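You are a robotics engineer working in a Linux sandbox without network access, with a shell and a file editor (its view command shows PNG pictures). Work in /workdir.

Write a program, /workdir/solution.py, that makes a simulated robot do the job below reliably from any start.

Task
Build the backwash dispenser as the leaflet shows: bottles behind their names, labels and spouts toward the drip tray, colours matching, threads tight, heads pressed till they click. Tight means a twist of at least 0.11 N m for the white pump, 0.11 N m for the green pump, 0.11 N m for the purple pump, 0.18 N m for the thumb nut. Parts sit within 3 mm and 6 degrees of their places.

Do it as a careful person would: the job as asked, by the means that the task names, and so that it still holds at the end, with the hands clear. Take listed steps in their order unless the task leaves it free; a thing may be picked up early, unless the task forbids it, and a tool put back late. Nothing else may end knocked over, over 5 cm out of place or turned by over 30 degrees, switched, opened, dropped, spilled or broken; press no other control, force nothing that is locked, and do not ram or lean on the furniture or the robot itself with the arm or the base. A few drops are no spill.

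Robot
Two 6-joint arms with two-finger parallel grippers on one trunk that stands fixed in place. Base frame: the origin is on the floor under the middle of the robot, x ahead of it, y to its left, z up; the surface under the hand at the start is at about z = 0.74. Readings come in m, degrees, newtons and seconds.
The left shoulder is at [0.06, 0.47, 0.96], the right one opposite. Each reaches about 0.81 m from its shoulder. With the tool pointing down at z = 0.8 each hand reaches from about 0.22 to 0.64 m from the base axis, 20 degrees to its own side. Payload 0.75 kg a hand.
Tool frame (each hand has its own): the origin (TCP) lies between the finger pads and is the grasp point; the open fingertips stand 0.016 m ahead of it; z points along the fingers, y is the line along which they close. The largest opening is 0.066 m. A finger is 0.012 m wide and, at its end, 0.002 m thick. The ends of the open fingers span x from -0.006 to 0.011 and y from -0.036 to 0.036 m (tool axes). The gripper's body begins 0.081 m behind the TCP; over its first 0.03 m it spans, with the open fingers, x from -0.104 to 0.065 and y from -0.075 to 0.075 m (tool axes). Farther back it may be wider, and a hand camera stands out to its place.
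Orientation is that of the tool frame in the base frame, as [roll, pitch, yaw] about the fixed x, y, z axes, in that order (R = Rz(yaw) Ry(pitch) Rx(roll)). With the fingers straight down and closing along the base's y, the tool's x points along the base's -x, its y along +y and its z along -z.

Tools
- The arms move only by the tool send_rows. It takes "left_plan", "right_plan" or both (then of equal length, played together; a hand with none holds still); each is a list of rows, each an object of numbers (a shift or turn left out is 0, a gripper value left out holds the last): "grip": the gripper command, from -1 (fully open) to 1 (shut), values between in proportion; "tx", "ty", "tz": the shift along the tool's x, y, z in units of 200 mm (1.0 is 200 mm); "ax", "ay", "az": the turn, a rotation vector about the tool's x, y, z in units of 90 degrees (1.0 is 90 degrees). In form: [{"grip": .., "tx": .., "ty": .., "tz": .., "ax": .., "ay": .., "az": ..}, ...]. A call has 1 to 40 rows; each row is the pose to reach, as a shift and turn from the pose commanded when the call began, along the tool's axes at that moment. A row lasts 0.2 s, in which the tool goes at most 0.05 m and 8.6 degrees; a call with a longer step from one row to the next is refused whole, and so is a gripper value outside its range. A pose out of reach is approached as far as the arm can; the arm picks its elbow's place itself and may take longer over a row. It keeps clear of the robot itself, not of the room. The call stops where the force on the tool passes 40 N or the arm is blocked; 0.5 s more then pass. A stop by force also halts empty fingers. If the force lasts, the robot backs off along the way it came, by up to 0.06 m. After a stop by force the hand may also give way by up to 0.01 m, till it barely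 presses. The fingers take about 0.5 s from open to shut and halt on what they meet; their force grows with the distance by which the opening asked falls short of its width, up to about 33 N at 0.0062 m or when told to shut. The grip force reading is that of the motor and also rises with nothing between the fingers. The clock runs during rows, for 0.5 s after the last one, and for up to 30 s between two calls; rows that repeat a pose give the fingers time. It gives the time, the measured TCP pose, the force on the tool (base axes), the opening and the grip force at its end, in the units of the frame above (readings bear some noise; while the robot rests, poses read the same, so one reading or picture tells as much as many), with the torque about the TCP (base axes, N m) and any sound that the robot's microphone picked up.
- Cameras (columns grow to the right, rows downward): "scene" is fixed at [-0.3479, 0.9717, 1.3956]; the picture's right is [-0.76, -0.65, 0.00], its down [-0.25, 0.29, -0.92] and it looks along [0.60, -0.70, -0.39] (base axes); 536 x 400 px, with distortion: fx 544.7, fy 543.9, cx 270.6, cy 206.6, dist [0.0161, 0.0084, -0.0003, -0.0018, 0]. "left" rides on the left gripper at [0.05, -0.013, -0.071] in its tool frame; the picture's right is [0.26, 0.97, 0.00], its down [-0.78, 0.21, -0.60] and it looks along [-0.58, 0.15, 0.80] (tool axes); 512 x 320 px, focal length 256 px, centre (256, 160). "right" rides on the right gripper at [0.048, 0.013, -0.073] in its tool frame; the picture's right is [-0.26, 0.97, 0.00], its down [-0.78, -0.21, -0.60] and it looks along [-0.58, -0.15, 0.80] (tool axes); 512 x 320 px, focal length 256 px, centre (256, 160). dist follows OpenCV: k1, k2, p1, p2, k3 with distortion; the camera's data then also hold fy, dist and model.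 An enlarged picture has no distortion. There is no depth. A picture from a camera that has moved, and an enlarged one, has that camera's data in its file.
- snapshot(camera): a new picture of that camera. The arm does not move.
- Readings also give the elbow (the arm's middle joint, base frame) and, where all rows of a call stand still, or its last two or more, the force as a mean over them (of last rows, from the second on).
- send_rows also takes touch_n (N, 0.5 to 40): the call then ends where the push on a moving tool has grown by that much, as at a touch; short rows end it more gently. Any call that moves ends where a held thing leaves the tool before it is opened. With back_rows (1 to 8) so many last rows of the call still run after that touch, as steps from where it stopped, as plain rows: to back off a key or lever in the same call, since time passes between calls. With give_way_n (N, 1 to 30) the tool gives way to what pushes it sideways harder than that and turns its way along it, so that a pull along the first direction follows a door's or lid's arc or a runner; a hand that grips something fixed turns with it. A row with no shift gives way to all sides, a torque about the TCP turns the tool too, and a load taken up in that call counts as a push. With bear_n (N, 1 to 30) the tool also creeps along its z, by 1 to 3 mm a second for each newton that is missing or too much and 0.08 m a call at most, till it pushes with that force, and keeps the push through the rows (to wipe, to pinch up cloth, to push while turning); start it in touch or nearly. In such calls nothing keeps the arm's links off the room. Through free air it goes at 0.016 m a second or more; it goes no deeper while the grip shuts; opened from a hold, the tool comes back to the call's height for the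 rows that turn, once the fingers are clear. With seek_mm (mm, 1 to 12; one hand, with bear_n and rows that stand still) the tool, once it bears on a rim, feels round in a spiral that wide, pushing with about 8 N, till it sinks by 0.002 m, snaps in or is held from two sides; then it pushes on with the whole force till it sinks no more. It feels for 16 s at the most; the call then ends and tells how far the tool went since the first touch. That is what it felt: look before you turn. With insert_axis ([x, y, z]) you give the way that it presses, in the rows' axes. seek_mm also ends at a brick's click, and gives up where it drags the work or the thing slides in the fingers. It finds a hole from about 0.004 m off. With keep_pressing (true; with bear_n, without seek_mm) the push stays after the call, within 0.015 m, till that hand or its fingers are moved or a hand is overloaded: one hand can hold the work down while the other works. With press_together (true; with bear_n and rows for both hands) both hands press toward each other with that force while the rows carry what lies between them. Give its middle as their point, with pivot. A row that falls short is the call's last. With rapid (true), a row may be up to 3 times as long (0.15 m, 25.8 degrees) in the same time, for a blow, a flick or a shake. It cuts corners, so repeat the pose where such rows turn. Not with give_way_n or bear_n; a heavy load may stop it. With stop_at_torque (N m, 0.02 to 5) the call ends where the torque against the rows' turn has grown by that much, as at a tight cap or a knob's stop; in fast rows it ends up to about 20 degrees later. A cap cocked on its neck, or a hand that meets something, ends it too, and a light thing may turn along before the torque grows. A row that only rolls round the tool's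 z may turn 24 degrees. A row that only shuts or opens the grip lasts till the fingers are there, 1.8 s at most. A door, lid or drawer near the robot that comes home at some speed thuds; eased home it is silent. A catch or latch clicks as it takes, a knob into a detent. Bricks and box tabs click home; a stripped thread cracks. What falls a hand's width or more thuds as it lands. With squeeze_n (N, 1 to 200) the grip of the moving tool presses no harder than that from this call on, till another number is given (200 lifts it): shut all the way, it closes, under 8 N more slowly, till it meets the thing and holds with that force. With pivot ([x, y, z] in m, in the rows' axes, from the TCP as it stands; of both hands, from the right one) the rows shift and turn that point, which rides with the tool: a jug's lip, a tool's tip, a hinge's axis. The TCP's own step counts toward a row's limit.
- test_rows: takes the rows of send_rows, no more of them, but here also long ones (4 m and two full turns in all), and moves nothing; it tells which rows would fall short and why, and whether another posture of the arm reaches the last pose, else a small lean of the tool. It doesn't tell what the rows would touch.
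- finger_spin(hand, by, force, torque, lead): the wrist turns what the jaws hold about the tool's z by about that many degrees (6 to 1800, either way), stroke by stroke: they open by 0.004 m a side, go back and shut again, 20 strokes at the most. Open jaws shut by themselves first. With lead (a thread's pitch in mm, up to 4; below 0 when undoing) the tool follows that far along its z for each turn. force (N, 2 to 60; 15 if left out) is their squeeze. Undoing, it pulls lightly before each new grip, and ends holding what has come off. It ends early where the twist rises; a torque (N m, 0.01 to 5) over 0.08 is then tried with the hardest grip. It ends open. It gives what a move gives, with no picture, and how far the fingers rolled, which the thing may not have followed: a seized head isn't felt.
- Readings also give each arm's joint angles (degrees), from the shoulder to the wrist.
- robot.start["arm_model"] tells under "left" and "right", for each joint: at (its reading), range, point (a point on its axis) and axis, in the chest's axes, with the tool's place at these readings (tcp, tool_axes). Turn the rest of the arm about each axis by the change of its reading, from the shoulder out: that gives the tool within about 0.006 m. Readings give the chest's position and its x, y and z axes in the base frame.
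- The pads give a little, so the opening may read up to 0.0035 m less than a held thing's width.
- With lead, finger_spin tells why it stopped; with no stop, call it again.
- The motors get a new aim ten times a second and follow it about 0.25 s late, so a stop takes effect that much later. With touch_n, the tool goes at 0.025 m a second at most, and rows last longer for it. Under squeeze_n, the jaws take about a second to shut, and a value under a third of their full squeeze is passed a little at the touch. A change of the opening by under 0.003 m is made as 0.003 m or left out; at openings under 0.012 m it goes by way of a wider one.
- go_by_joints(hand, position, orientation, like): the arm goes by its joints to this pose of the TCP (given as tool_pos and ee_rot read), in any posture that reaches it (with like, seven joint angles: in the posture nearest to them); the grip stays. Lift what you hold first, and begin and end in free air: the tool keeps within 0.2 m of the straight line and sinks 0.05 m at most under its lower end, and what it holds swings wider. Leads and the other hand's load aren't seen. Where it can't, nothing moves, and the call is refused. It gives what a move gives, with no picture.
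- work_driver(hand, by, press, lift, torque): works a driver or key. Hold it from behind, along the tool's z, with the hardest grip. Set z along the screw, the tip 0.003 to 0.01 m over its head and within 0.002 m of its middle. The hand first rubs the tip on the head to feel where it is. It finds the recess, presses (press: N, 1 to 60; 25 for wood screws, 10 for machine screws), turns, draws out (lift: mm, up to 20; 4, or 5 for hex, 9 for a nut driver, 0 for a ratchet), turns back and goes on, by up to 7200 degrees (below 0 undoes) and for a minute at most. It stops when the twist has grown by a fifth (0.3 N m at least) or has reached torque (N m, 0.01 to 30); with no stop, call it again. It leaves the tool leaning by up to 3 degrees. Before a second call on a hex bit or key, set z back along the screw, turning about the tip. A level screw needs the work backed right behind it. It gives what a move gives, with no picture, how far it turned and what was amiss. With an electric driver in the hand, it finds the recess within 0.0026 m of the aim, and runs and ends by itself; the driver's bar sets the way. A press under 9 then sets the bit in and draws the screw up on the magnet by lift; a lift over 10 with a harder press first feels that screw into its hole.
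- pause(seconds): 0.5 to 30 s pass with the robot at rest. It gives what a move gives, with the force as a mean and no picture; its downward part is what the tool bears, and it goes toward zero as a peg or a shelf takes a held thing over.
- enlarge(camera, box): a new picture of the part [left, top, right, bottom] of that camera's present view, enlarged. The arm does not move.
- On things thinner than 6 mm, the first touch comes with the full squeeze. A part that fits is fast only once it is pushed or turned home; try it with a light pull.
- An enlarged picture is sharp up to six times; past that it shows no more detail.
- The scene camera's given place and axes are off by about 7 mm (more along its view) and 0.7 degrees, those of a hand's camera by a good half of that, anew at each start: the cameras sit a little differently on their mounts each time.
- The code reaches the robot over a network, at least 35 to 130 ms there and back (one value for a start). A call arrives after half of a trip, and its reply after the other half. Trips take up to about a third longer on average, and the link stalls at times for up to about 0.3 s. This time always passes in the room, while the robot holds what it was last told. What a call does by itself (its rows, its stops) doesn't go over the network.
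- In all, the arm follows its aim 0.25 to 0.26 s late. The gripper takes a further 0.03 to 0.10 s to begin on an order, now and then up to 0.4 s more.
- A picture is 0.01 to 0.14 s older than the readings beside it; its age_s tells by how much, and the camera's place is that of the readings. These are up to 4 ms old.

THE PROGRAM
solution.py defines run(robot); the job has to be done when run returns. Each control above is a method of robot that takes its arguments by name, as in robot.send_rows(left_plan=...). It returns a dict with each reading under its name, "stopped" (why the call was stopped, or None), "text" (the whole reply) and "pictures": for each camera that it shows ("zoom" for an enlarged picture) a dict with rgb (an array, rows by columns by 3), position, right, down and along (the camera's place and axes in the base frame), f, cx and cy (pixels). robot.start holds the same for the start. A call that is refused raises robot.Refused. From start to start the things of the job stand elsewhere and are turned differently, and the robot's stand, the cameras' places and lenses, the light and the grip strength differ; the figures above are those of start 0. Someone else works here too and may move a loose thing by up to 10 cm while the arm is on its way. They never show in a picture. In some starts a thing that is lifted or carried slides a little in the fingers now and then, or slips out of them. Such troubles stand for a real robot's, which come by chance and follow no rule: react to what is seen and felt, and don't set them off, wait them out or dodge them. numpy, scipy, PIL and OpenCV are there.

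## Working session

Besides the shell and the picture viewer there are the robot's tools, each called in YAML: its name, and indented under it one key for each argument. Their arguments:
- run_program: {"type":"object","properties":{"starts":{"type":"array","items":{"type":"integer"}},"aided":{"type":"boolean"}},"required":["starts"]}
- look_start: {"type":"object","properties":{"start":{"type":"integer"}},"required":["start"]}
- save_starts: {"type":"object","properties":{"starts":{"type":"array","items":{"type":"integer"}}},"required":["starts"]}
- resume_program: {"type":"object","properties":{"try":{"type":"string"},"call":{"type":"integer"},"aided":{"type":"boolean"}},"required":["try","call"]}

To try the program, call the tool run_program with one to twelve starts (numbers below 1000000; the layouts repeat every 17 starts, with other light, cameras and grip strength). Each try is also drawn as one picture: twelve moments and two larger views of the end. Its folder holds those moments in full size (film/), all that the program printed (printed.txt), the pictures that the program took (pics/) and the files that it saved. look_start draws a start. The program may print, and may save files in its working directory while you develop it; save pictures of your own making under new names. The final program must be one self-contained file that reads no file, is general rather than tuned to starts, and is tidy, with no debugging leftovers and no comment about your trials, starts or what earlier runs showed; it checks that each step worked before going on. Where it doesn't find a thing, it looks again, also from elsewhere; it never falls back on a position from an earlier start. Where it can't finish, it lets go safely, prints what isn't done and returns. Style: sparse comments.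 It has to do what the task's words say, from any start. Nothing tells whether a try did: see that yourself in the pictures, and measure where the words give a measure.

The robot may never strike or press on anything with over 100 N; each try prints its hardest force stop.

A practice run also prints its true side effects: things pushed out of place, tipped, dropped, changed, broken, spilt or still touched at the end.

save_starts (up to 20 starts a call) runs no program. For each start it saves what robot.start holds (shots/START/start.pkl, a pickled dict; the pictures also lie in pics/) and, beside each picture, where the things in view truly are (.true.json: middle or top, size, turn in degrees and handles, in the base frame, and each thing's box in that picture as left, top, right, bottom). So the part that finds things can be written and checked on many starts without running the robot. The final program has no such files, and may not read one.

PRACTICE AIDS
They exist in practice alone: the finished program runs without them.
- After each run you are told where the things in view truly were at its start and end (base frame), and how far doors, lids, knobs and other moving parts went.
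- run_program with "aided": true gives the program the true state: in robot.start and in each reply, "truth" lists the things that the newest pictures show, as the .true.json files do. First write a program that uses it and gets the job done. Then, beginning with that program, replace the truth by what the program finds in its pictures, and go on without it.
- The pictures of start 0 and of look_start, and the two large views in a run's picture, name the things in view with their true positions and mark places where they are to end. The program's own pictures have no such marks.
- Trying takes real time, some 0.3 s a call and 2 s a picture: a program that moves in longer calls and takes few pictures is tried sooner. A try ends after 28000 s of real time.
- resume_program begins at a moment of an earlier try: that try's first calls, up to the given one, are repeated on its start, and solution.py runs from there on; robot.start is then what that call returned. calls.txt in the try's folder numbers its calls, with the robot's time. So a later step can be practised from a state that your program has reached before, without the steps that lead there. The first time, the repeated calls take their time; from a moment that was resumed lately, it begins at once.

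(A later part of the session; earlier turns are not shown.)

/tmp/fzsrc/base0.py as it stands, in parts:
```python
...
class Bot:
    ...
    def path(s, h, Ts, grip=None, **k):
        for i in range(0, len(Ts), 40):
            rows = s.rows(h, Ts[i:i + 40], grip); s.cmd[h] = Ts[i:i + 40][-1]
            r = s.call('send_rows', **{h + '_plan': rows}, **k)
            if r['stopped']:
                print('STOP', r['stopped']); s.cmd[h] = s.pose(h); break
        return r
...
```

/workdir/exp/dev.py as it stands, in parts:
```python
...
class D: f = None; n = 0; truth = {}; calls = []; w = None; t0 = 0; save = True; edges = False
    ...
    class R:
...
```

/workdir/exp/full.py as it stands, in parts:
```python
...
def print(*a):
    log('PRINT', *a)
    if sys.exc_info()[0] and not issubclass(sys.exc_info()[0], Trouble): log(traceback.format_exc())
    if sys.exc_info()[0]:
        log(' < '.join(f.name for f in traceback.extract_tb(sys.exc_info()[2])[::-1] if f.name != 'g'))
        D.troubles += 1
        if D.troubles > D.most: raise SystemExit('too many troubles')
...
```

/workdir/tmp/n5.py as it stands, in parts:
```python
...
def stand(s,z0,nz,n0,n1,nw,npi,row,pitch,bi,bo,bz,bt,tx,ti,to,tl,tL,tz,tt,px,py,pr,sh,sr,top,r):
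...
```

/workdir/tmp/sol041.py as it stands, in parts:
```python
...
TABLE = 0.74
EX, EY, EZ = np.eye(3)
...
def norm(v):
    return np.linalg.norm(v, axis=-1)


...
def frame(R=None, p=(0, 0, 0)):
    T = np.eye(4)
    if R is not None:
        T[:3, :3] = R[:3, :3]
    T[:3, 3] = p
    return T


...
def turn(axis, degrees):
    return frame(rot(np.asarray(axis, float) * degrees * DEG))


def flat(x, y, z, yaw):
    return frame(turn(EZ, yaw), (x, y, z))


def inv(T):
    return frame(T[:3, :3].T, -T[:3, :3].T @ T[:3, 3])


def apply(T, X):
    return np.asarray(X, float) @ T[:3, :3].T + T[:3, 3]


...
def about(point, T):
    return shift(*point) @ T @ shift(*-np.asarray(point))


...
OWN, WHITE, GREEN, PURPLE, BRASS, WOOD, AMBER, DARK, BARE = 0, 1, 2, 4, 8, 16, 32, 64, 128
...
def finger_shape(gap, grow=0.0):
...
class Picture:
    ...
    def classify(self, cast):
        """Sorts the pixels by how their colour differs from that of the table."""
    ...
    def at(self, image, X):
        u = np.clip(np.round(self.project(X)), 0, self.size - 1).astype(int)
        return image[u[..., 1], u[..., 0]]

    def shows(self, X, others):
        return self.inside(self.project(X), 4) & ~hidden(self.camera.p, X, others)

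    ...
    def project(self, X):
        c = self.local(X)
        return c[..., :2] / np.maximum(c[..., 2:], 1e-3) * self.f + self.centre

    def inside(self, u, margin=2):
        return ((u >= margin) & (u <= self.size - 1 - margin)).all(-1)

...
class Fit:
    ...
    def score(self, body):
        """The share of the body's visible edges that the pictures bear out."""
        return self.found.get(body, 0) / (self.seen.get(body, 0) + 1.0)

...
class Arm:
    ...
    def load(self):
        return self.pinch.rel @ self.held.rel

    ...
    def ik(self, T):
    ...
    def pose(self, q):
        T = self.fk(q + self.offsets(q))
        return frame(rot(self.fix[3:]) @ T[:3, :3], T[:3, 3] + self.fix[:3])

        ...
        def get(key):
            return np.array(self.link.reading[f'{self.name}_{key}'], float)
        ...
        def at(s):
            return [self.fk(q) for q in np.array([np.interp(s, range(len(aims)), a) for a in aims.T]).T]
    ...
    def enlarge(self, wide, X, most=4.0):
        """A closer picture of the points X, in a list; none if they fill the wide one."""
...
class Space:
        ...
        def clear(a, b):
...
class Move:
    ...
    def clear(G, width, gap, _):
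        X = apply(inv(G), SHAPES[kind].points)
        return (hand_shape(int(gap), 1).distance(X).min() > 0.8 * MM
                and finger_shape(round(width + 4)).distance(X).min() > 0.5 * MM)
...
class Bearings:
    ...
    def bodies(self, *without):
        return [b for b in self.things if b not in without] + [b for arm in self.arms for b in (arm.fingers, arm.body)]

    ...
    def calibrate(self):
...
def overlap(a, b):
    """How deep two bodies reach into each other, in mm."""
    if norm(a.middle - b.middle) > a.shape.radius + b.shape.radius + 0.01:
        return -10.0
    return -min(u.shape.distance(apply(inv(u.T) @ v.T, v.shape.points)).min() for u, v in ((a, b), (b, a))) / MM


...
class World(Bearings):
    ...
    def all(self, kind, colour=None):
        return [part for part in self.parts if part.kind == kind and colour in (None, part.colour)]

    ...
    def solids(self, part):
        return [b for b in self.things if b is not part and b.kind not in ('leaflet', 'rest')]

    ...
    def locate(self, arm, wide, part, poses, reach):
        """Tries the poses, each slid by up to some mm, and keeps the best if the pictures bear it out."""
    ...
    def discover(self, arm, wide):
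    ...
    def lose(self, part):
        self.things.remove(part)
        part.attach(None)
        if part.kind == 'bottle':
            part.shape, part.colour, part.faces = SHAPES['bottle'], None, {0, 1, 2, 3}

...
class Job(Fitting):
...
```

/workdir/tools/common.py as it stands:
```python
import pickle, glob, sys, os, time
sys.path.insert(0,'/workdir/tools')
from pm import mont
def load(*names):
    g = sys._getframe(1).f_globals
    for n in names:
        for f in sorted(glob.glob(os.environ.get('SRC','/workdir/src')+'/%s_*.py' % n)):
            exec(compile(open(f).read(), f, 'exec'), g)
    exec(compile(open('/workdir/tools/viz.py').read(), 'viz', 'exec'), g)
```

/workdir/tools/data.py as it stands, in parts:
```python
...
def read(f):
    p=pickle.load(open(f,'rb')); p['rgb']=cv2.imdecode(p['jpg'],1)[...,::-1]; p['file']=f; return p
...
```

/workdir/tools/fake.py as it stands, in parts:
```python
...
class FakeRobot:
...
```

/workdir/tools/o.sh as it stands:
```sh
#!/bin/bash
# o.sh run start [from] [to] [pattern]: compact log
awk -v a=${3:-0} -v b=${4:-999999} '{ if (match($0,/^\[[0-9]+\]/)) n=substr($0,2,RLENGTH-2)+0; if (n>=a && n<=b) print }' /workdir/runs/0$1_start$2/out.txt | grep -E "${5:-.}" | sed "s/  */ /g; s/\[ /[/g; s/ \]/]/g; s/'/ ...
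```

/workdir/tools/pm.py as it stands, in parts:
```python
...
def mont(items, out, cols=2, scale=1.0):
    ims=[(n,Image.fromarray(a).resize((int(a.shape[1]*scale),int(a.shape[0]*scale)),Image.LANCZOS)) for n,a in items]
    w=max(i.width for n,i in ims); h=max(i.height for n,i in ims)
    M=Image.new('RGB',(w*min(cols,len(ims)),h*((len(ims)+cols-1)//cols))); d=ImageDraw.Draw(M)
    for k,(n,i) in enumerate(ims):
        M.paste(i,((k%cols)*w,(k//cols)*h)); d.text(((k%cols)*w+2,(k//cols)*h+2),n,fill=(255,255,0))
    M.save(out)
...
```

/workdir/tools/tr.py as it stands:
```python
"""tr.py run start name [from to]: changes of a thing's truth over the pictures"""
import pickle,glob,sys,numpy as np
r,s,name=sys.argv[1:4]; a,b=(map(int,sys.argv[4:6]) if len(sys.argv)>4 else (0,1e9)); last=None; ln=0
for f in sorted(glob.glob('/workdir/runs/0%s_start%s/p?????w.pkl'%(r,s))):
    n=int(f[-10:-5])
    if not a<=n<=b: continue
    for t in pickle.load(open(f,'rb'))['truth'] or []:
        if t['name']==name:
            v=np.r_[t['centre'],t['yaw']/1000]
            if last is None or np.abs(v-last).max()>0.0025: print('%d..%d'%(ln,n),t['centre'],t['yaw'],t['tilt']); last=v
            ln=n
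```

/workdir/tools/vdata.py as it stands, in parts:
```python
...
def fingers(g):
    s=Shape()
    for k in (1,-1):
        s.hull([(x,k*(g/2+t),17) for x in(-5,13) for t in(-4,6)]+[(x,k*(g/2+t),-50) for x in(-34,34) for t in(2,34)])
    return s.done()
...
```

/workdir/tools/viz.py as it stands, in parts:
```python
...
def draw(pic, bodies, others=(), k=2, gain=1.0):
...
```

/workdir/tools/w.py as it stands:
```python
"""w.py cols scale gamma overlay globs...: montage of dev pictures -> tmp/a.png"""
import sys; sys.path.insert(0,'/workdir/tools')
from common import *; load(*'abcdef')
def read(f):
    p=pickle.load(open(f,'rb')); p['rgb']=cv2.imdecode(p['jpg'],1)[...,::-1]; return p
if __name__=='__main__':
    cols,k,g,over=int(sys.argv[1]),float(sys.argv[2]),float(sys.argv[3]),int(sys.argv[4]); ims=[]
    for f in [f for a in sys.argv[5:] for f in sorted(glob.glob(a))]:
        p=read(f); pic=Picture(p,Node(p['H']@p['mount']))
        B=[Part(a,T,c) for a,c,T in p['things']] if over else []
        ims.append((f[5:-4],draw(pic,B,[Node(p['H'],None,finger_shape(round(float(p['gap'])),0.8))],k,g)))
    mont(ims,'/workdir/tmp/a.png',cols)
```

run_program:
  starts: [168,165]
  aided: true

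```text
start 168: the program ran to its end; ended at 170 s after 112 calls; force stops 0; side effects: none; picture: runs/042_start168/film.png
truly, at the start (base frame, m): shampoo refill bottle middle [0.579, 0.346, 0.802], turned -178.0 degrees; conditioner refill bottle middle [0.429, 0.375, 0.802], turned -92.0 degrees; toner refill bottle middle [0.556, 0.233, 0.802], turned -98.0 degrees; locking bar middle [0.664, 0.34, 0.758], turned -95.0 degrees; drip tray middle [0.354, -0.126, 0.749], turned 65.0 degrees; drip grid middle [0.354, 0.179, 0.755], turned -116.0 degrees; white pump middle [0.248, -0.345, 0.755], turned 91.0 degrees; white pump head middle [0.433, -0.292, 0.749], turned -64.0 degrees; green pump middle [0.67, -0.33, 0.755], turned -8.0 degrees; green pump head middle [0.422, -0.379, 0.749], turned -82.0 degrees; purple pump middle [0.379, -0.171, 0.767], turned -146.0 degrees; purple pump head middle [0.467, -0.201, 0.749], turned 103.0 degrees; thumb nut middle [0.513, -0.461, 0.748], turned -4.0 degrees; thumb nut middle [0.651, -0.29, 0.748], turned -179.0 degrees; pump holder middle [0.556, -0.315, 0.796], turned -86.0 degrees; dispenser stand middle [0.525, 0.007, 0.804], turned -95.0 degrees
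truly, at the end (base frame, m): shampoo refill bottle middle [0.579, 0.346, 0.802], turned -178.0 degrees; conditioner refill bottle middle [0.429, 0.375, 0.802], turned -92.0 degrees; toner refill bottle middle [0.556, 0.233, 0.802], turned -98.0 degrees; locking bar middle [0.664, 0.34, 0.758], turned -95.0 degrees; drip tray middle [0.354, -0.126, 0.749], turned 65.0 degrees; drip grid middle [0.354, 0.179, 0.755], turned -116.0 degrees; white pump middle [0.248, -0.345, 0.755], turned 91.0 degrees; white pump head middle [0.433, -0.292, 0.749], turned -64.0 degrees; green pump middle [0.67, -0.33, 0.755], turned -8.0 degrees; green pump head middle [0.422, -0.379, 0.749], turned -82.0 degrees; purple pump middle [0.379, -0.171, 0.767], turned -146.0 degrees; purple pump head middle [0.467, -0.201, 0.749], turned 103.0 degrees; thumb nut middle [0.513, -0.461, 0.748], turned -4.0 degrees; thumb nut middle [0.651, -0.29, 0.748], turned -179.0 degrees; pump holder middle [0.556, -0.315, 0.796], turned -86.0 degrees; dispenser stand middle [0.525, 0.007, 0.804], turned -95.0 degrees

start 165: the program ran to its end; ended at 1726 s after 1078 calls; force stops 0; side effects: none; picture: runs/042_start165/film.png
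truly, at the start (base frame, m): shampoo refill bottle middle [0.462, 0.378, 0.802], turned -104.0 degrees; conditioner refill bottle middle [0.516, 0.478, 0.802], turned -122.0 degrees; toner refill bottle middle [0.551, 0.309, 0.802], turned 114.0 degrees; locking bar middle [0.644, 0.402, 0.758], turned -78.0 degrees; drip tray middle [0.429, -0.06, 0.749], turned -68.0 degrees; drip grid middle [0.428, 0.167, 0.755], turned -86.0 degrees; white pump middle [0.382, -0.292, 0.756], turned 6.0 degrees; white pump head middle [0.582, -0.215, 0.749], turned -78.0 degrees; green pump middle [0.408, -0.354, 0.752], turned 37.0 degrees; green pump head middle [0.567, -0.335, 0.749], turned 78.0 degrees; purple pump middle [0.748, -0.239, 0.755], turned 124.0 degrees; purple pump head middle [0.553, -0.122, 0.749], turned -128.0 degrees; thumb nut middle [0.432, -0.203, 0.748], turned 116.0 degrees; thumb nut middle [0.629, -0.262, 0.748], turned 75.0 degrees; dispenser stand middle [0.582, 0.085, 0.804], turned -85.0 degrees; pump holder middle [0.706, -0.192, 0.796], turned -94.0 degrees
truly, at the end (base frame, m): shampoo refill bottle middle [0.578, 0.152, 0.814], turned -85.0 degrees; conditioner refill bottle middle [0.584, 0.082, 0.814], turned -85.0 degrees; toner refill bottle middle [0.59, 0.013, 0.814], turned -85.0 degrees; locking bar middle [0.584, 0.082, 0.852], turned -85.0 degrees; drip tray middle [0.524, 0.076, 0.761], turned -85.0 degrees; drip grid middle [0.524, 0.076, 0.771], turned -85.0 degrees; white pump middle [0.382, -0.292, 0.756], turned 6.0 degrees; white pump head middle [0.582, -0.215, 0.749], turned -78.0 degrees; green pump middle [0.408, -0.354, 0.752], turned 37.0 degrees; green pump head middle [0.567, -0.335, 0.749], turned 78.0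 degrees; purple pump middle [0.748, -0.239, 0.755], turned 124.0 degrees; purple pump head middle [0.553, -0.122, 0.749], turned -128.0 degrees; thumb nut middle [0.573, 0.21, 0.864], turned 118.0 degrees; thumb nut middle [0.595, -0.046, 0.864], turned 39.0 degrees; pump holder middle [0.706, -0.192, 0.796], turned -94.0 degrees; dispenser stand middle [0.548, 0.079, 0.804], turned -85.0 degrees
```

```bash
cd /workdir && W=150 tools/o.sh 42 168 0 9999 | cut -c1-150 | head -20;  W=170 tools/o.sh 42 165 0 9999 "PRINT| < |wrench|stroke -25|STEP screw|True tz"; python tools/tr.py 42 165 'thumb nut' | tail -5; python tools/w.py 3 0.8 1.0 0 $(ls runs/042_start168/p*w.pkl | tail -20 | head -6)
```

```text
[56] discover (right, 42, [bottle, bottle, tray, grid, bar, nut, purple pump, green head, white pump, white head])
[63] discover (right, 58, [bottle, bottle, tray, grid, bar, purple pump, white pump])
[75] discover (right, 65, [bottle, tray, bar, purple pump, white pump])
[80] discover (right, 77, [bottle, bar])
[84] discover (right, 82, [bottle, bar])
[87] discover (right, 86, [bar])
[89] discover (right, 89, [bar])
[93] discover (left, 92, [])
[96] recheck (True, holder, False, [557.3 -316.1 740.] yaw 4.0 tilt 0.0)
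[99] recheck (True, purple bottle, False, [559.4 231. 740.] yaw -7.8 tilt 0.0)
[103] recheck (True, white bottle, False, [583.8 343.3 740.] yaw -87.7 tilt 0.0)
[106] recheck (True, grid, False, [357.9 178. 740.] yaw 153.7 tilt 0.0)
[108] recheck (True, bar, False, [668.6 335.6 754.1] yaw 174.7 tilt 0.0)
[112] recheck (True, white head, False, [448.9 -285.5 740.] yaw 26.8 tilt 0.0)
[112] STEP explore True () clock 169.4 real 105
[112] checkpoint 112
[112] STEP <lambda> True () clock 169.4 real 105
[112] checkpoint 112
[112] STEP <lambda> True () clock 169.4 real 105
[112] checkpoint 112
[708] wrench (nut, left, lean 10, np.int64(145), ([-29., 50., 46., 8., 83., -73.]), array([-23., 51., 44., -12., 85., 80.]))
[790] stroke -145 0.08 True tz -0.11 went -97 [36. 129.3 116.5] 27.099999999999998
[795] stroke -25 None False tz 0.34 went -24 [36. 129.3 116.3] 26.7
[800] stroke -25 None False tz 0.37 went -24 [36. 129.3 116.3] 26.7
[804] STEP screw (nut,) True ([0.573, 0.21, 0.864], [0.856, 0.873], 117.0, 0) clock 1255.4 real 1169
[804] wrench (nut, right, lean 45, np.int64(70), ([30., 53., 50., 40., 49., -59.]), array([47., 53., 50., -40., 49., 66.]))
[1000] stroke -70 0.08 True tz -0.04 went -24 [35.5 -128.3 116.3] 27.4
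[1006] stroke -25 None False tz 0.15 went -24 [35.5 -128.4 116.3] 26.2
[1012] stroke -25 None False tz 0.34 went -25 [35.5 -128.4 116.1] 26.2
[1017] stroke -25 None False tz 0.22 went -24 [35.4 -128.4 116.1] 26.2
[1022] stroke -25 None False tz 0.14 went -25 [35.5 -128.4 116.3] 26.5
[1027] stroke -70 0.08 True tz -0.07 went -3 [35.4 -128.4 116.3] 26.9
[1033] stroke -25 None False tz 0.13 went -25 [35.4 -128.4 116.3] 26.5
[1038] stroke -25 None False tz 0.15 went -24 [35.4 -128.5 116.3] 26.5
[1043] stroke -25 None False tz 0.13 went -25 [35.4 -128.5 116.4] 26.7
[1048] stroke -25 None False tz 0.18 went -24 [35.4 -128.5 116.2] 26.7
[1053] stroke -70 0.08 True tz -0.03 went -8 [35.4 -128.5 116.3] 27.099999999999998
[1059] stroke -25 None False tz 0.16 went -24 [35.4 -128.5 116.2] 26.7
[1064] stroke -25 None False tz 0.17 went -24 [35.4 -128.6 116.2] 26.7
[1069] stroke -25 None False tz 0.21 went -24 [35.4 -128.6 116.4] 26.7
[1074] stroke -25 None False tz 0.26 went -24 [35.4 -128.6 116.3] 26.7
[1078] STEP screw (nut,) True ([0.595, -0.046, 0.864], [0.856, 0.873], 39.0, 0) clock 1725.9 real 1823
1062..1062 [0.594, -0.045, 0.864] 40.0 0
1062..1067 [0.573, 0.21, 0.864] 118.0 0
1067..1067 [0.594, -0.045, 0.864] 40.0 0
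1067..1072 [0.573, 0.21, 0.864] 118.0 0
1072..1072 [0.595, -0.045, 0.864] 40.0 0
```

View /workdir/tmp/a.png

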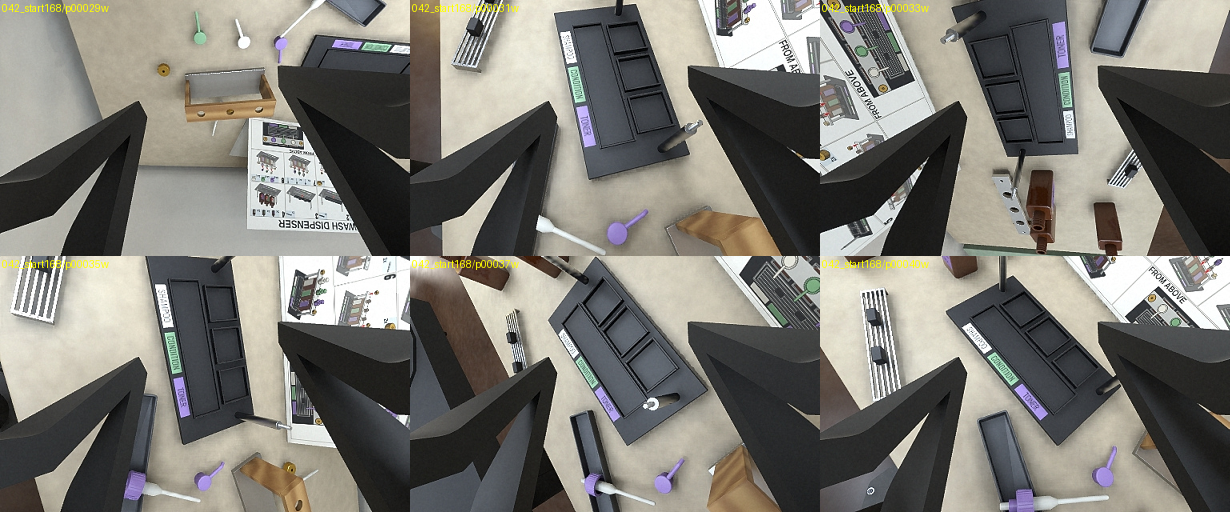

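```bash
cd /workdir && cat src/g_world.py | sed -n 1,170p; ls runs/041_start168/pics/*.png | head -70 | xargs -n1 basename | tr '\n' ' '; grep -n "class FakeRobot" -A14 tools/*.py | head -30; cat runs/041_start168/pics/$(ls runs/041_start168/pics | grep 'zoom.*json' | head -1)
```

```text
# ---------------------------------------------------------------- getting about and getting one's bearings

SIGHT_LINES = np.array([pointing(azimuth, slant, roll) for slant in (0, 15, 30, 45, 60)
                        for azimuth in range(0, 360, 30 if slant else 360) for roll in range(0, 360, 30)])
ERROR_MODES = np.c_[np.diag([0.3, 0.35, 0.35, 0.5, 0.5, 0.5, 0.5, 0.7, 0.3]), [-1.0, 0, 0, 2.8, 0, 0, 0, 0, 0],
                    [0, 0.85, -1.3, 0, 1.7, 0, 0, 0, 0], [0, 0, 0, 0, 0, 2.4, 0, 0, 0]]


def whitener(cov):
    return np.linalg.inv(np.linalg.cholesky(cov))


class Bearings:
    """Knows where the hands truly are and moves them through free air."""

    def __init__(self, robot):
        self.link = Link(robot)
        self.arms = self.link.arms
        self.stand = Part('stand', shift(0.55, 0, TABLE))
        self.leaflet = Part('leaflet', shift(0.63, 0, TABLE))
        self.leaflet.attach(self.stand)
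        self.things, self.sightings = [self.stand, self.leaflet], []
        self.bench, self.floor, self.bounds = self.stand.T, TABLE + 0.13, (-0.55, 0.7)
        self.parked, self.chance, self.leaflet_seen = [], np.random.default_rng(0), 10

    def other(self, arm):
        return self.arms[arm is self.arms[0]]

    def inland(self, X):
        """How far points are from the bench's edges."""
        x, y, _ = np.moveaxis(apply(inv(self.bench), X), -1, 0)
        return np.min([x + 0.27, 0.36 - x, 0.63 - abs(y)], axis=0)

    def bodies(self, *without):
        return [b for b in self.things if b not in without] + [b for arm in self.arms for b in (arm.fingers, arm.body)]

    def space(self, *without, arm=None):
        bodies = [b for b in self.things if b not in without and not (arm and b is arm.held)]
        return Space(bodies + ([self.other(arm).body, self.other(arm).fingers] if arm else []), self.bounds, self.floor)

    def go(self, arm, q, speed=1.0):
        other = self.other(arm)
        if other not in self.parked:
            self.travel(other, other.parking)
        self.parked = [other]
        self.travel(arm, q, speed)

    def travel(self, arm, q, speed=1.0):
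        if q is None:
            raise Trouble(f'the {arm} arm finds no place to look from')
        if arm.astray or arm.flipped:
            arm.reset(arm.parking if arm.flipped else arm.q)
        arm.trust_joints()
        arm.rebase()
        stopped = arm.follow(self.space(arm=arm).route(arm, q, round(float(arm.gap)), self.inland), speed)
        arm.rebase()
        if stopped:
            raise Trouble(f'the {arm} arm was stopped on its way: {stopped}')

    def vantage(self, arm, X, weights, targets, distances, others, near=0.33, wish=None):
        """The share of the weighted points that the arm's camera can see at best, and the posture for it."""
        eye = arm.camera.rel[:3, 3]
        sight = shift(*eye) @ align(EZ, (0.004, 0, 0.016) - eye)
        H = np.vstack([shift(*t) @ SIGHT_LINES @ shift(z=-d) @ inv(sight) for t in targets for d in distances])
        Q = arm.joints(H)
        keep = (strain(Q) < 4) & (H[:, 2, 3] > self.floor + 0.04)
        H, Q = H[keep], Q[keep]
        C = H @ arm.camera.rel
        c = (X - C[:, None, :3, 3]) @ C[:, :3, :3]
        gain = arm.sees(c) * np.minimum(near / norm(c), 1) ** 2 * weights
        gain *= np.exp(-0.05 * strain(Q) - np.abs(Q - arm.q).max(1) / 1500)[:, None]
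        if wish:
            gain *= wish(Q, C)[:, None]
        best, space, bound = (0, None), self.space(arm=arm), gain.sum(1)
        for k in np.argsort(-bound)[:400]:
            if bound[k] <= 1.03 * best[0]:
                break
            if space.travel_room(arm, Q[k], WIDEST).min() > 20:
                best = max(best, (gain[k] @ ~hidden(C[k, :3, 3], X, others), Q[k]), key=lambda b: b[0])
        return best

    def fit_camera(self, arm):
        """Finds how the camera sits on the hand, from the fingers' outlines."""
        given, pairs = {arm.camera: arm.camera.rel}, []
        for gap in (14, 40, WIDEST):
            arm.grip(gap)
            pairs.append((arm.picture(), Node(np.eye(4), arm.hand, finger_shape(round(float(arm.gap), 1)))))
        wide, fingers = pairs[-1]
        T = search(wide, fingers, [arm.hand.T @ shift(z=z * MM) for z in range(-9, 10, 3)], 14, on_table=False)[0][1]
        arm.camera.rel = inv(T) @ arm.camera.T
        for reach in (8, 5, 3):
            fit = Fit([], [], {arm.camera: spread(3.5, 0.3)}, (), reach, given, pairs)
        arm.map_view(wide)
        return np.mean([fit.score(body) for _, body in pairs])

    def sight_stand(self, arm, wide, reach):
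        probe, best = Node(self.stand.T, None, self.stand.shape), (0, None)
        steps = np.arange(-reach, reach + 1, 60) * MM
        poses = [self.stand.T @ flat(x, y, 0, yaw) for x in steps for y in steps for yaw in range(-20, 21, 4)]
        for _, probe.rel in search(wide, probe, poses, 60, [arm.fingers], 7):
            for span in (18, 10, 5):
                fit = Fit([wide], [probe], {probe: spread(20, 5)}, [arm.fingers], span)
            best = max(best, (fit.score(probe), probe.T), key=lambda b: b[0])
            if best[0] > 0.82:
                break
        if best[0] < 0.68:
            return False
        probe.T = best[1]
        pics = [wide] + arm.enlarge(wide, apply(probe.T, probe.shape.corners))
        fit = Fit(pics, [probe], {arm.hand: spread(20, 5)}, [arm.fingers], 2.5)
        self.sightings.append((arm, arm.q, inv(probe.T) @ arm.hand.T, whitener(fit.cov(arm.hand) + spread(1, 0.2))))
        around = apply(probe.T, [(x, y, 0) for x in np.arange(-0.2, 0.1, 0.03) for y in np.arange(-0.3, 0.3, 0.03)])
        arm.casts += wide.at(wide.hues[..., :2], around[wide.shows(around, [probe, arm.fingers])]).tolist()
        self.solve_joints()
        return True

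    def sight_leaflet(self, arm, wide):
        probe, others = Node(np.eye(4), None, self.leaflet.shape), [arm.fingers, self.stand]
        poses = [self.stand.T @ flat(x, y, 0, yaw) for x in (0.12, 0.18, 0.24) for y in np.arange(-0.18, 0.19, 0.06)
                 for yaw in range(-12, 13, 6)]
        for _, probe.T in search(wide, probe, poses, 35, others, 6, 2):
            for span in (16, 8, 4):
                fit = Fit([wide], [probe], {probe: spread((20, 20, 2), (0.3, 0.3, 3))}, others, span)
            seen = fit.seen.get(probe, 0) * fit.score(probe) ** 6
            if seen > self.leaflet_seen and fit.cov(probe)[1, 1] < (4 * MM) ** 2:
                self.leaflet_seen, self.leaflet.T = seen, probe.T

    def solve_joints(self):
        """Fits the stand's place and both arms' joint errors to the sightings of the stand."""
        prior = whitener(ERROR_MODES @ ERROR_MODES.T)

        def residuals(x):
            S, errors = flat(*x[:2] * MM, TABLE, x[2]), dict(zip(self.arms, x[3:].reshape(2, -1)))
            return np.concatenate([prior @ e for e in errors.values()] + [
                W @ twist(inv(S @ H) @ arm.fk(q + arm.offsets(q, errors[arm]))) for arm, q, H, W in self.sightings])
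        x = np.r_[self.stand.p[:2] / MM, yaw_of(self.stand.T), self.arms[0].errors, self.arms[1].errors]
        x = least_squares(residuals, x, loss='soft_l1', f_scale=2.5, ftol=1e-4).x
        misfit = norm(residuals(x)[18:].reshape(-1, 6))
        if len(misfit) > 3 and misfit.max() > 8:
            del self.sightings[misfit.argmax()]
            return self.solve_joints()
        self.stand.T = flat(*x[:2] * MM, TABLE, x[2])
        for arm, errors in zip(self.arms, x[3:].reshape(2, -1)):
            arm.errors = errors
            arm.trust_joints()

    def calibrate(self):
        X = self.stand.shape.edges[::25, :3]
        for arm in self.arms:
            been, camera = [], 0

            def novelty(Q, C):
                apart = np.min([norm((Q - q) * (2, 2, 1, 1, 1, 1)) for q in been] + [np.full(len(Q), 150)], axis=0)
                return (apart + 30) * (C[:, 2, 3] > TABLE + 0.26) * (1 if self.sightings else C[:, 2, 3] - TABLE)
            while sum(s[0] is arm for s in self.sightings) < 5:
                if len(been) == 12:
                    raise Trouble(f'the {arm} camera does not find the stand')
                distances = (0.3, 0.36) if self.sightings else (0.4,)
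                been.append(self.vantage(arm, apply(self.stand.T, X), 1, [self.stand.p], distances, (), 0.4, novelty)[1])
                if camera < 0.6:
                    self.go(arm, arm.parking + (0, 5 * len(been), -5 * len(been), 0, 0, 0))
                    arm.reset(arm.q)
                    camera = self.fit_camera(arm)
                self.go(arm, been[-1])
                wide = arm.picture()
                if self.sight_stand(arm, wide, 30 if self.sightings else 120) and self.leaflet_seen < 50:
                    self.sight_leaflet(arm, wide)
        self.leaflet.attach(None)
000_left.png 000_right.png 000_scene.png 006_left.png 008_left.png 010_left.png 013_left.png 016_left.png 019_left.png 021_left.png 025_left.png 031_right.png 033_right.png 035_right.png 038_right.png 041_right.png 044_right.png 046_right.png 050_right.png 053_right.png 054_zoom.png 055_zoom.png 056_zoom.png 057_zoom.png 058_zoom.png 059_zoom.png 060_zoom.png 061_zoom.png 062_zoom.png 063_zoom.png 066_right.png 067_zoom.png 068_zoom.png 069_zoom.png 071_right.png 072_zoom.png 073_zoom.png 075_zoom.png 076_zoom.png 077_zoom.png 078_zoom.png 079_zoom.png 080_zoom.png 081_zoom.png 082_zoom.png 085_right.png 086_zoom.png 087_zoom.png 088_zoom.png 089_zoom.png 090_zoom.png 091_zoom.png 094_right.png 095_zoom.png 096_zoom.png 097_zoom.png 098_zoom.png 099_zoom.png 100_zoom.png 101_zoom.png 105_left.png 106_zoom.png 107_zoom.png 109_left.png 112_left.png 113_zoom.png 114_zoom.png 116_left.png 120_left.png 124_right.png tools/fake.py:2:class FakeRobot:
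tools/fake.py-3-    class Refused(Exception): pass
tools/fake.py-4-    def __init__(s, n): s.start = pickle.load(open('/workdir/shots/%d/start.pkl' % n, 'rb'))
tools/fake.py-5-def truth_of(n):
tools/fake.py-6-    T = {}
tools/fake.py-7-    for f in glob.glob('/workdir/shots/%d/pics/*.true.json' % n):
tools/fake.py-8-        for t in json.load(open(f))['things']: T[t['name'], tuple(t['centre'])] = t
tools/fake.py-9-    for rec in pickle.load(open('/workdir/tools/views.pkl', 'rb')):
tools/fake.py-10-        if rec['dir'].endswith('start%d' % n):
tools/fake.py-11-            for t in rec['truth']:
tools/fake.py-12-                if 'nut' in t['name'] or t['name'] not in [k[0] for k in T]: T[t['name'], tuple(t['centre'])] = t
tools/fake.py-13-    return list(T.values())
{"position": [0.546, -0.4412, 0.9858], "right": [-0.9734, 0.1534, 0.1703], "down": [0.2275, 0.5543, 0.8007], "along": [0.0284, 0.8181, -0.5745], "f": 398.2, "cx": 331.5, "cy": 249.0, "age_s": 0.08}
```

```bash
cd /workdir && cat > tools/clean.py <<'EOF'
"""exec: replays the pictures of a run without harness: w=calibrated(run,start); then w.next_wide()"""
exec(open('/workdir/tools/replay.py').read())
import os, json
def png(f):
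    j=json.load(open(f[:-3]+'json')); j['rgb']=cv2.imread(f)[...,::-1]; return j
def calibrated(run,start):
    F=sorted(glob.glob('/workdir/runs/%03d_start%d/pics/*.png'%(run,start)),key=lambda f:int(os.path.basename(f).split('_')[0])); F=F[3:]
    w=Job(FakeRobot(start)); w.F=F; w.k=-1
    def next_wide():
        w.k+=1
        while 'zoom' in F[w.k]: w.k+=1
        p=png(F[w.k]); a=w.arms['right' in F[w.k]]; w.n=os.path.basename(F[w.k])
        C=frame(Rotation.from_matrix(np.c_[p['right'],p['down'],p['along']]).as_matrix(),p['position'])
        a.q=a.ik(C@inv(a.given)); a.fix=np.zeros(6); a.hand.rel=a.pose(a.q); a.fingers.shape=finger_shape(round(float(a.gap)),.8)
        wide=Picture(p,a.camera); Z=list(itertools.takewhile(lambda f:'zoom' in f,F[w.k+1:]))
        if a.casts: wide.classify(np.median(a.casts,axis=0))
        def enl(wide,X,*_):
            P=[Picture(png(z),a.camera) for z in Z]; P=[p for p in P if p.inside(p.project(X)).mean()>=wide.inside(wide.project(X)).mean()-.03]
            return sorted(P,key=lambda p:-p.f)[:1]
        a.enlarge=enl; return a,wide
    w.next_wide=next_wide; w.go=w.travel=lambda *a:None; w.vantage=lambda arm,*a:(1,arm.q)
    for a in w.arms:
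        a.given=a.camera.rel; a.reset=lambda q:None; a.picture=lambda:next_wide()[1]
        a.grip=lambda gap,a=a:setattr(a,'gap',gap-.1); a.update=lambda a=a:setattr(a.hand,'rel',a.pose(a.q))
    w.calibrate(); return w
EOF
cat > tmp/m54.py <<'EOF'
exec(open('/workdir/tools/clean.py').read())
w=calibrated(41,168); w.bench=w.stand.T; print(w.stand.p,[a.errors.round(1) for a in w.arms])
lk=Job.likeness
def l(wide,part,fit):
    r=lk(w,wide,part,fit); others, X = w.bodies(part), apply(part.T, part.shape.spots); shown = wide.shows(X, others); tints = wide.at(wide.tints, X)
    if part.kind=='grid' and norm(part.p[:2]-(.354,.179))<.03: print('   ',(part.middle*1000).round(),'score %.2f seen %.1f like %.2f'%(fit.score(part),fit.seen.get(part,0),r),'col %.2f bare %.2f view %.2f sunk %.0f'%((tints & part.tints > 0)[shown].sum() / max(shown.sum(), 1),(tints == BARE)[shown].sum() / max(shown.sum(), 1),wide.shows(apply(part.T, part.shape.edges[::4, :3]), others).mean(),max(overlap(part,b) for b in w.solids(part))))
    return r
w.likeness=l
for k in range(14):
    a,wide=w.next_wide(); old=list(w.things); w.discover(a,wide); print(w.n,[(b,(b.middle*1000).round()) for b in w.things if b not in old])
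EOF
ls shots | tr '\n' ' '
```

```text
0 1 10 11 12 13 14 15 16 2 3 4 5 6 7 8 9 
```

save_starts:
  starts: [168]

```text
shots/168: start.pkl, pics/000_scene.true.json, pics/000_right.true.json, pics/000_left.true.json
```

```bash
cd /workdir && python tmp/m54.py | sed 's/array//g'
```

```text
[0.53 0.01 0.74] [([ 0.2, -0.1, -0.2, -1.2, -0.9, -2.1,  0.1, -0.2,  0.1]), ([-0. ,  0.1,  0.1, -0.3, -0.8,  2.3,  0.1, -0.1,  0.2])]
053_right.png [(holder, ([ 558., -318.,  796.])), (bottle, ([558., 230., 802.])), (nut, ([ 653., -294.,  748.])), (purple head, ([ 470., -205.,  749.])), (green pump, ([ 672., -333.,  754.])), (white head, ([ 435., -296.,  749.]))]
066_right.png [(nut, ([ 515., -462.,  748.])), (green head, ([ 424., -380.,  750.]))]
071_right.png [(tray, ([357., 164., 748.]))]
085_right.png [(purple pump, ([ 383., -168.,  761.])), (white pump, ([ 250., -347.,  756.]))]
094_right.png [(bar, ([665., 338., 758.]))]
105_left.png [(green bottle, ([435., 369., 802.])), (white bottle, ([587., 344., 802.]))]
109_left.png []
112_left.png []
116_left.png []
120_left.png []
124_right.png []
127_right.png []
132_right.png []
136_right.png []
```

```bash
cd /workdir && cat > tmp/m55.py <<'EOF'
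exec(open('/workdir/tmp/m54.py').read().split('for k in range(14)')[0].replace("part.kind=='grid' and norm(part.p[:2]-(.354,.179))<.03","part.kind=='tray'"))
ims=[]
for k in range(22):
    a,wide=w.next_wide(); t,=w.all('tray')
    if t not in w.things:
        w.discover(a,wide); print(w.n, t in w.things, t in w.rough)
        if t in w.things: ims.append((w.n,draw((a.enlarge(wide,apply(t.T,t.shape.corners)) or [wide])[0],[t],[],1,.8)))
    elif wide.shows(apply(t.T,t.shape.spots),w.bodies(t)).mean()>.7:
        T=t.T; print(w.n,'recheck',w.locate(a,wide,t,[about(t.middle,turn(EZ,k*4))@T for k in (-1,0,1)],77)); t.T=T
mont(ims,'/workdir/tmp/a.png',1)
EOF
python tmp/m55.py; sed -n 110,304p src/d_fit.py | grep -n "def score" -A12; grep -n "def tray_shape" -A32 src/c_models.py
```

```text
[0.53 0.01 0.74] [array([ 0.2, -0.1, -0.2, -1.2, -0.9, -2.1,  0.1, -0.2,  0.1]), array([-0. ,  0.1,  0.1, -0.3, -0.8,  2.3,  0.1, -0.1,  0.2])]
    [ 224. -127.  748.] score 0.50 seen 21.0 like 0.00 col 0.50 bare 0.25 view 0.25 sunk -10
    [ 221. -125.  748.] score 0.52 seen 19.2 like 0.00 col 0.50 bare 0.50 view 0.23 sunk -10
    [ 219. -127.  748.] score 0.56 seen 19.7 like 0.00 col 0.33 bare 0.33 view 0.25 sunk -10
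    [ 234. -148.  748.] score 0.60 seen 25.4 like 0.00 col 0.60 bare 0.20 view 0.29 sunk -10
053_right.png False False
066_right.png False False
    [357. 164. 748.] score 0.83 seen 56.6 like 0.98 col 0.50 bare 0.00 view 0.64 sunk -10
    [359. 168. 748.] score 0.71 seen 58.0 like 0.00 col 0.25 bare 0.00 view 0.66 sunk -10
    [359. 164. 748.] score 0.66 seen 56.7 like 0.00 col 0.38 bare 0.25 view 0.64 sunk -10
    [357. 164. 748.] score 0.83 seen 56.6 like 0.98 col 0.50 bare 0.00 view 0.64 sunk -10
071_right.png True True
    [358. 175. 748.] score 0.64 seen 53.2 like 0.00 col 0.14 bare 0.57 view 1.00 sunk -10
    [358. 174. 748.] score 0.64 seen 53.2 like 0.00 col 0.14 bare 0.57 view 1.00 sunk -10
    [357. 176. 748.] score 0.65 seen 53.2 like 0.00 col 0.14 bare 0.57 view 1.00 sunk -10
    [358. 176. 748.] score 0.63 seen 53.2 like 0.00 col 0.14 bare 0.57 view 1.00 sunk -10
105_left.png recheck False
    [355. 163. 748.] score 0.74 seen 58.0 like 0.00 col 0.43 bare 0.14 view 1.00 sunk -10
    [355. 164. 748.] score 0.72 seen 58.0 like 0.00 col 0.43 bare 0.14 view 1.00 sunk -10
    [355. 163. 748.] score 0.72 seen 58.0 like 0.00 col 0.43 bare 0.14 view 1.00 sunk -10
    [355. 164. 748.] score 0.74 seen 58.0 like 0.00 col 0.43 bare 0.14 view 1.00 sunk -10
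132_right.png recheck False
    [363. 170. 748.] score 0.55 seen 73.9 like 0.00 col 0.14 bare 0.71 view 1.00 sunk -10
    [355. 166. 748.] score 0.65 seen 73.9 like 0.00 col 0.14 bare 0.64 view 1.00 sunk -10
    [361. 171. 748.] score 0.53 seen 73.5 like 0.00 col 0.21 bare 0.64 view 1.00 sunk -10
    [362. 171. 748.] score 0.49 seen 74.0 like 0.00 col 0.21 bare 0.57 view 1.00 sunk -10
136_right.png recheck False
    [363. -99. 748.] score 0.51 seen 41.3 like 0.00 col 0.38 bare 0.25 view 0.62 sunk -5
    [372. -94. 748.] score 0.43 seen 38.8 like 0.00 col 0.67 bare 0.22 view 0.71 sunk -10
    [361. -97. 748.] score 0.38 seen 38.8 like 0.00 col 0.50 bare 0.25 view 0.62 sunk -8
    [372. -94. 748.] score 0.44 seen 38.3 like 0.00 col 0.67 bare 0.22 view 0.71 sunk -10
140_right.png recheck False
97:    def score(self, body):
98-        """The share of the body's visible edges that the pictures bear out."""
99-        return self.found.get(body, 0) / (self.seen.get(body, 0) + 1.0)
100-
101-    def cov(self, node):
102-        i = 6 * self.nodes.index(node)
103-        return np.linalg.inv(self.H)[i:i + 6, i:i + 6]
104-
105-
106-def edge_maps(pic, level):
107-    """How strongly each place of the reduced picture shows an edge: 16 signed, then 8 unsigned directions."""
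108-    if level not in pic.maps:
109-        tone = pic.tone
54:def tray_shape(s):
55-    s.paint(DARK, pm(12), (-98, -75, -40, 0, 40, 75, 98), 9)
56-    s.box(pm(23), pm(105), (0, 2.5))
57-    s.walls(pm(21), pm(103), (0, 16.5), 2)
58-    s.rect(pm(23.2), pm(105.1), 18.3, 1, 2.7, trim=3)
59-    s.rect(pm(23.2), pm(105.1), 0, -1, 2.7, weight=0.4, trim=3)
60-    for k in (-1, 1):
61-        s.edge((k * 21, -100, 16.5), (k * 21, 100, 16.5), (-k, 0, 1))
62-        s.edge((-18, k * 103, 16.5), (18, k * 103, 16.5), (0, -k, 1))
63-
64-
65-def grid_shape(s):
66-    s.paint(DARK, 0, (-39, -31, 31, 39), 23)
67-    s.paint(WHITE | DARK, pm(10), (-95, -65, 0, 65, 95), 12)
68-    s.box(pm(19), pm(101), (0, 14))
69-    s.rect(pm(19.1), pm(101), 14, 1)
70-    s.rect(pm(19.1), pm(101), 0, -1, 0.2, weight=0.5)
71-    for y in (-35, 35):
72-        s.block(pm(7.5), pm(12, y), (14, 30.3), 3.7, pol=1, weight=2, foot=0.3)
73-    for x in (-14, -7, 0, 7, 14):
74-        s.rect(pm(2, x), pm(96.5), 14, pol=1, weight=0.15)
75-
76-
77-def nut_shape(s):
78-    s.paint(BRASS, pm(6), pm(6), 11)
79-    s.drum(4.6, 16.5, 13.7)
80-    s.drum(0, 4.6, 8, outline=0)
81-    s.ring(17, 13.7, up=1, radius=1.5)
82-    s.ring(4.6, 13.7, up=-1, weight=0.7)
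83-    s.ring(17, 3.1, weight=2)
84-    s.ring(0, 3.1, weight=2)
85-    s.ring(0, 8, up=-1)
86-
```

View /workdir/tmp/a.png

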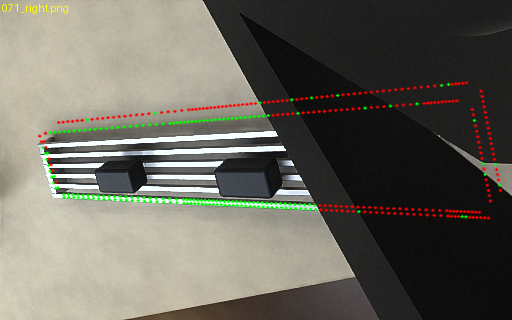

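```bash
cd /workdir && cat > tmp/m56.py <<'EOF'
exec(open('/workdir/tools/clean.py').read())
w=calibrated(41,168); w.bench=w.stand.T
lk=Job.likeness; R=[]
def l(wide,part,fit):
    r=lk(w,wide,part,fit); others, X = w.bodies(part), apply(part.T, part.shape.spots); shown = wide.shows(X, others); tints = wide.at(wide.tints, X)
    R.append((r,fit.score(part),'%s score %.2f like %.2f'%(part,fit.score(part),r)+' col %.2f bare %.2f sunk %.0f'%((tints & part.tints > 0)[shown].sum() / max(shown.sum(), 1),(tints == BARE)[shown].sum() / max(shown.sum(), 1),max(overlap(part,b) for b in w.solids(part)))))
    return r
w.likeness=l
for k in range(6): w.discover(*w.next_wide())
w.lose(*w.all('tray'))
for k in range(45):
    a,wide=w.next_wide()
    for kind,T in (('grid',flat(.357,.178,TABLE,154)),('tray',flat(.357,-.127,TABLE,155))):
        t,=w.all(kind); t.T=T; R.clear()
        if wide.shows(apply(t.T,t.shape.spots),w.bodies(t)).mean()>.7:
            w.locate(a,wide,t,[T],20); print(w.n,round(norm(a.camera.p-t.p),2),R and max(R)[2])
EOF
python tmp/m56.py
```

```text
112_left.png 0.48 tray score 0.88 like 1.15 col 0.90 bare 0.00 sunk 3
132_right.png 0.49 grid score 0.83 like 1.11 col 0.93 bare 0.00 sunk -10
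136_right.png 0.48 grid score 0.80 like 0.00 col 0.29 bare 0.36 sunk -10
140_right.png 0.65 grid score 0.74 like 0.00 col 0.23 bare 0.38 sunk -10
192_right.png 0.58 grid score 0.81 like 0.94 col 0.42 bare 0.08 sunk -10
195_right.png 0.35 grid score 0.79 like 0.00 col 0.67 bare 0.25 sunk -10
200_right.png 0.61 grid score 0.81 like 1.06 col 0.86 bare 0.00 sunk -10
200_right.png 0.35 tray score 0.83 like 1.13 col 1.00 bare 0.00 sunk 4
204_right.png 0.62 grid score 0.70 like 0.00 col 0.23 bare 0.38 sunk -10
209_right.png 0.37 grid score 0.74 like 0.00 col 0.86 bare 0.00 sunk -10
228_right.png 0.28 grid score 0.91 like 1.21 col 1.00 bare 0.00 sunk -10
230_right.png 0.53 grid score 0.82 like 0.00 col 0.57 bare 0.21 sunk -10
236_right.png 0.44 grid score 0.80 like 0.00 col 0.64 bare 0.29 sunk -10
248_left.png 0.51 grid score 0.83 like 1.04 col 0.71 bare 0.00 sunk -10
248_left.png 0.77 tray score 0.85 like 0.00 col 1.00 bare 0.00 sunk 4
```

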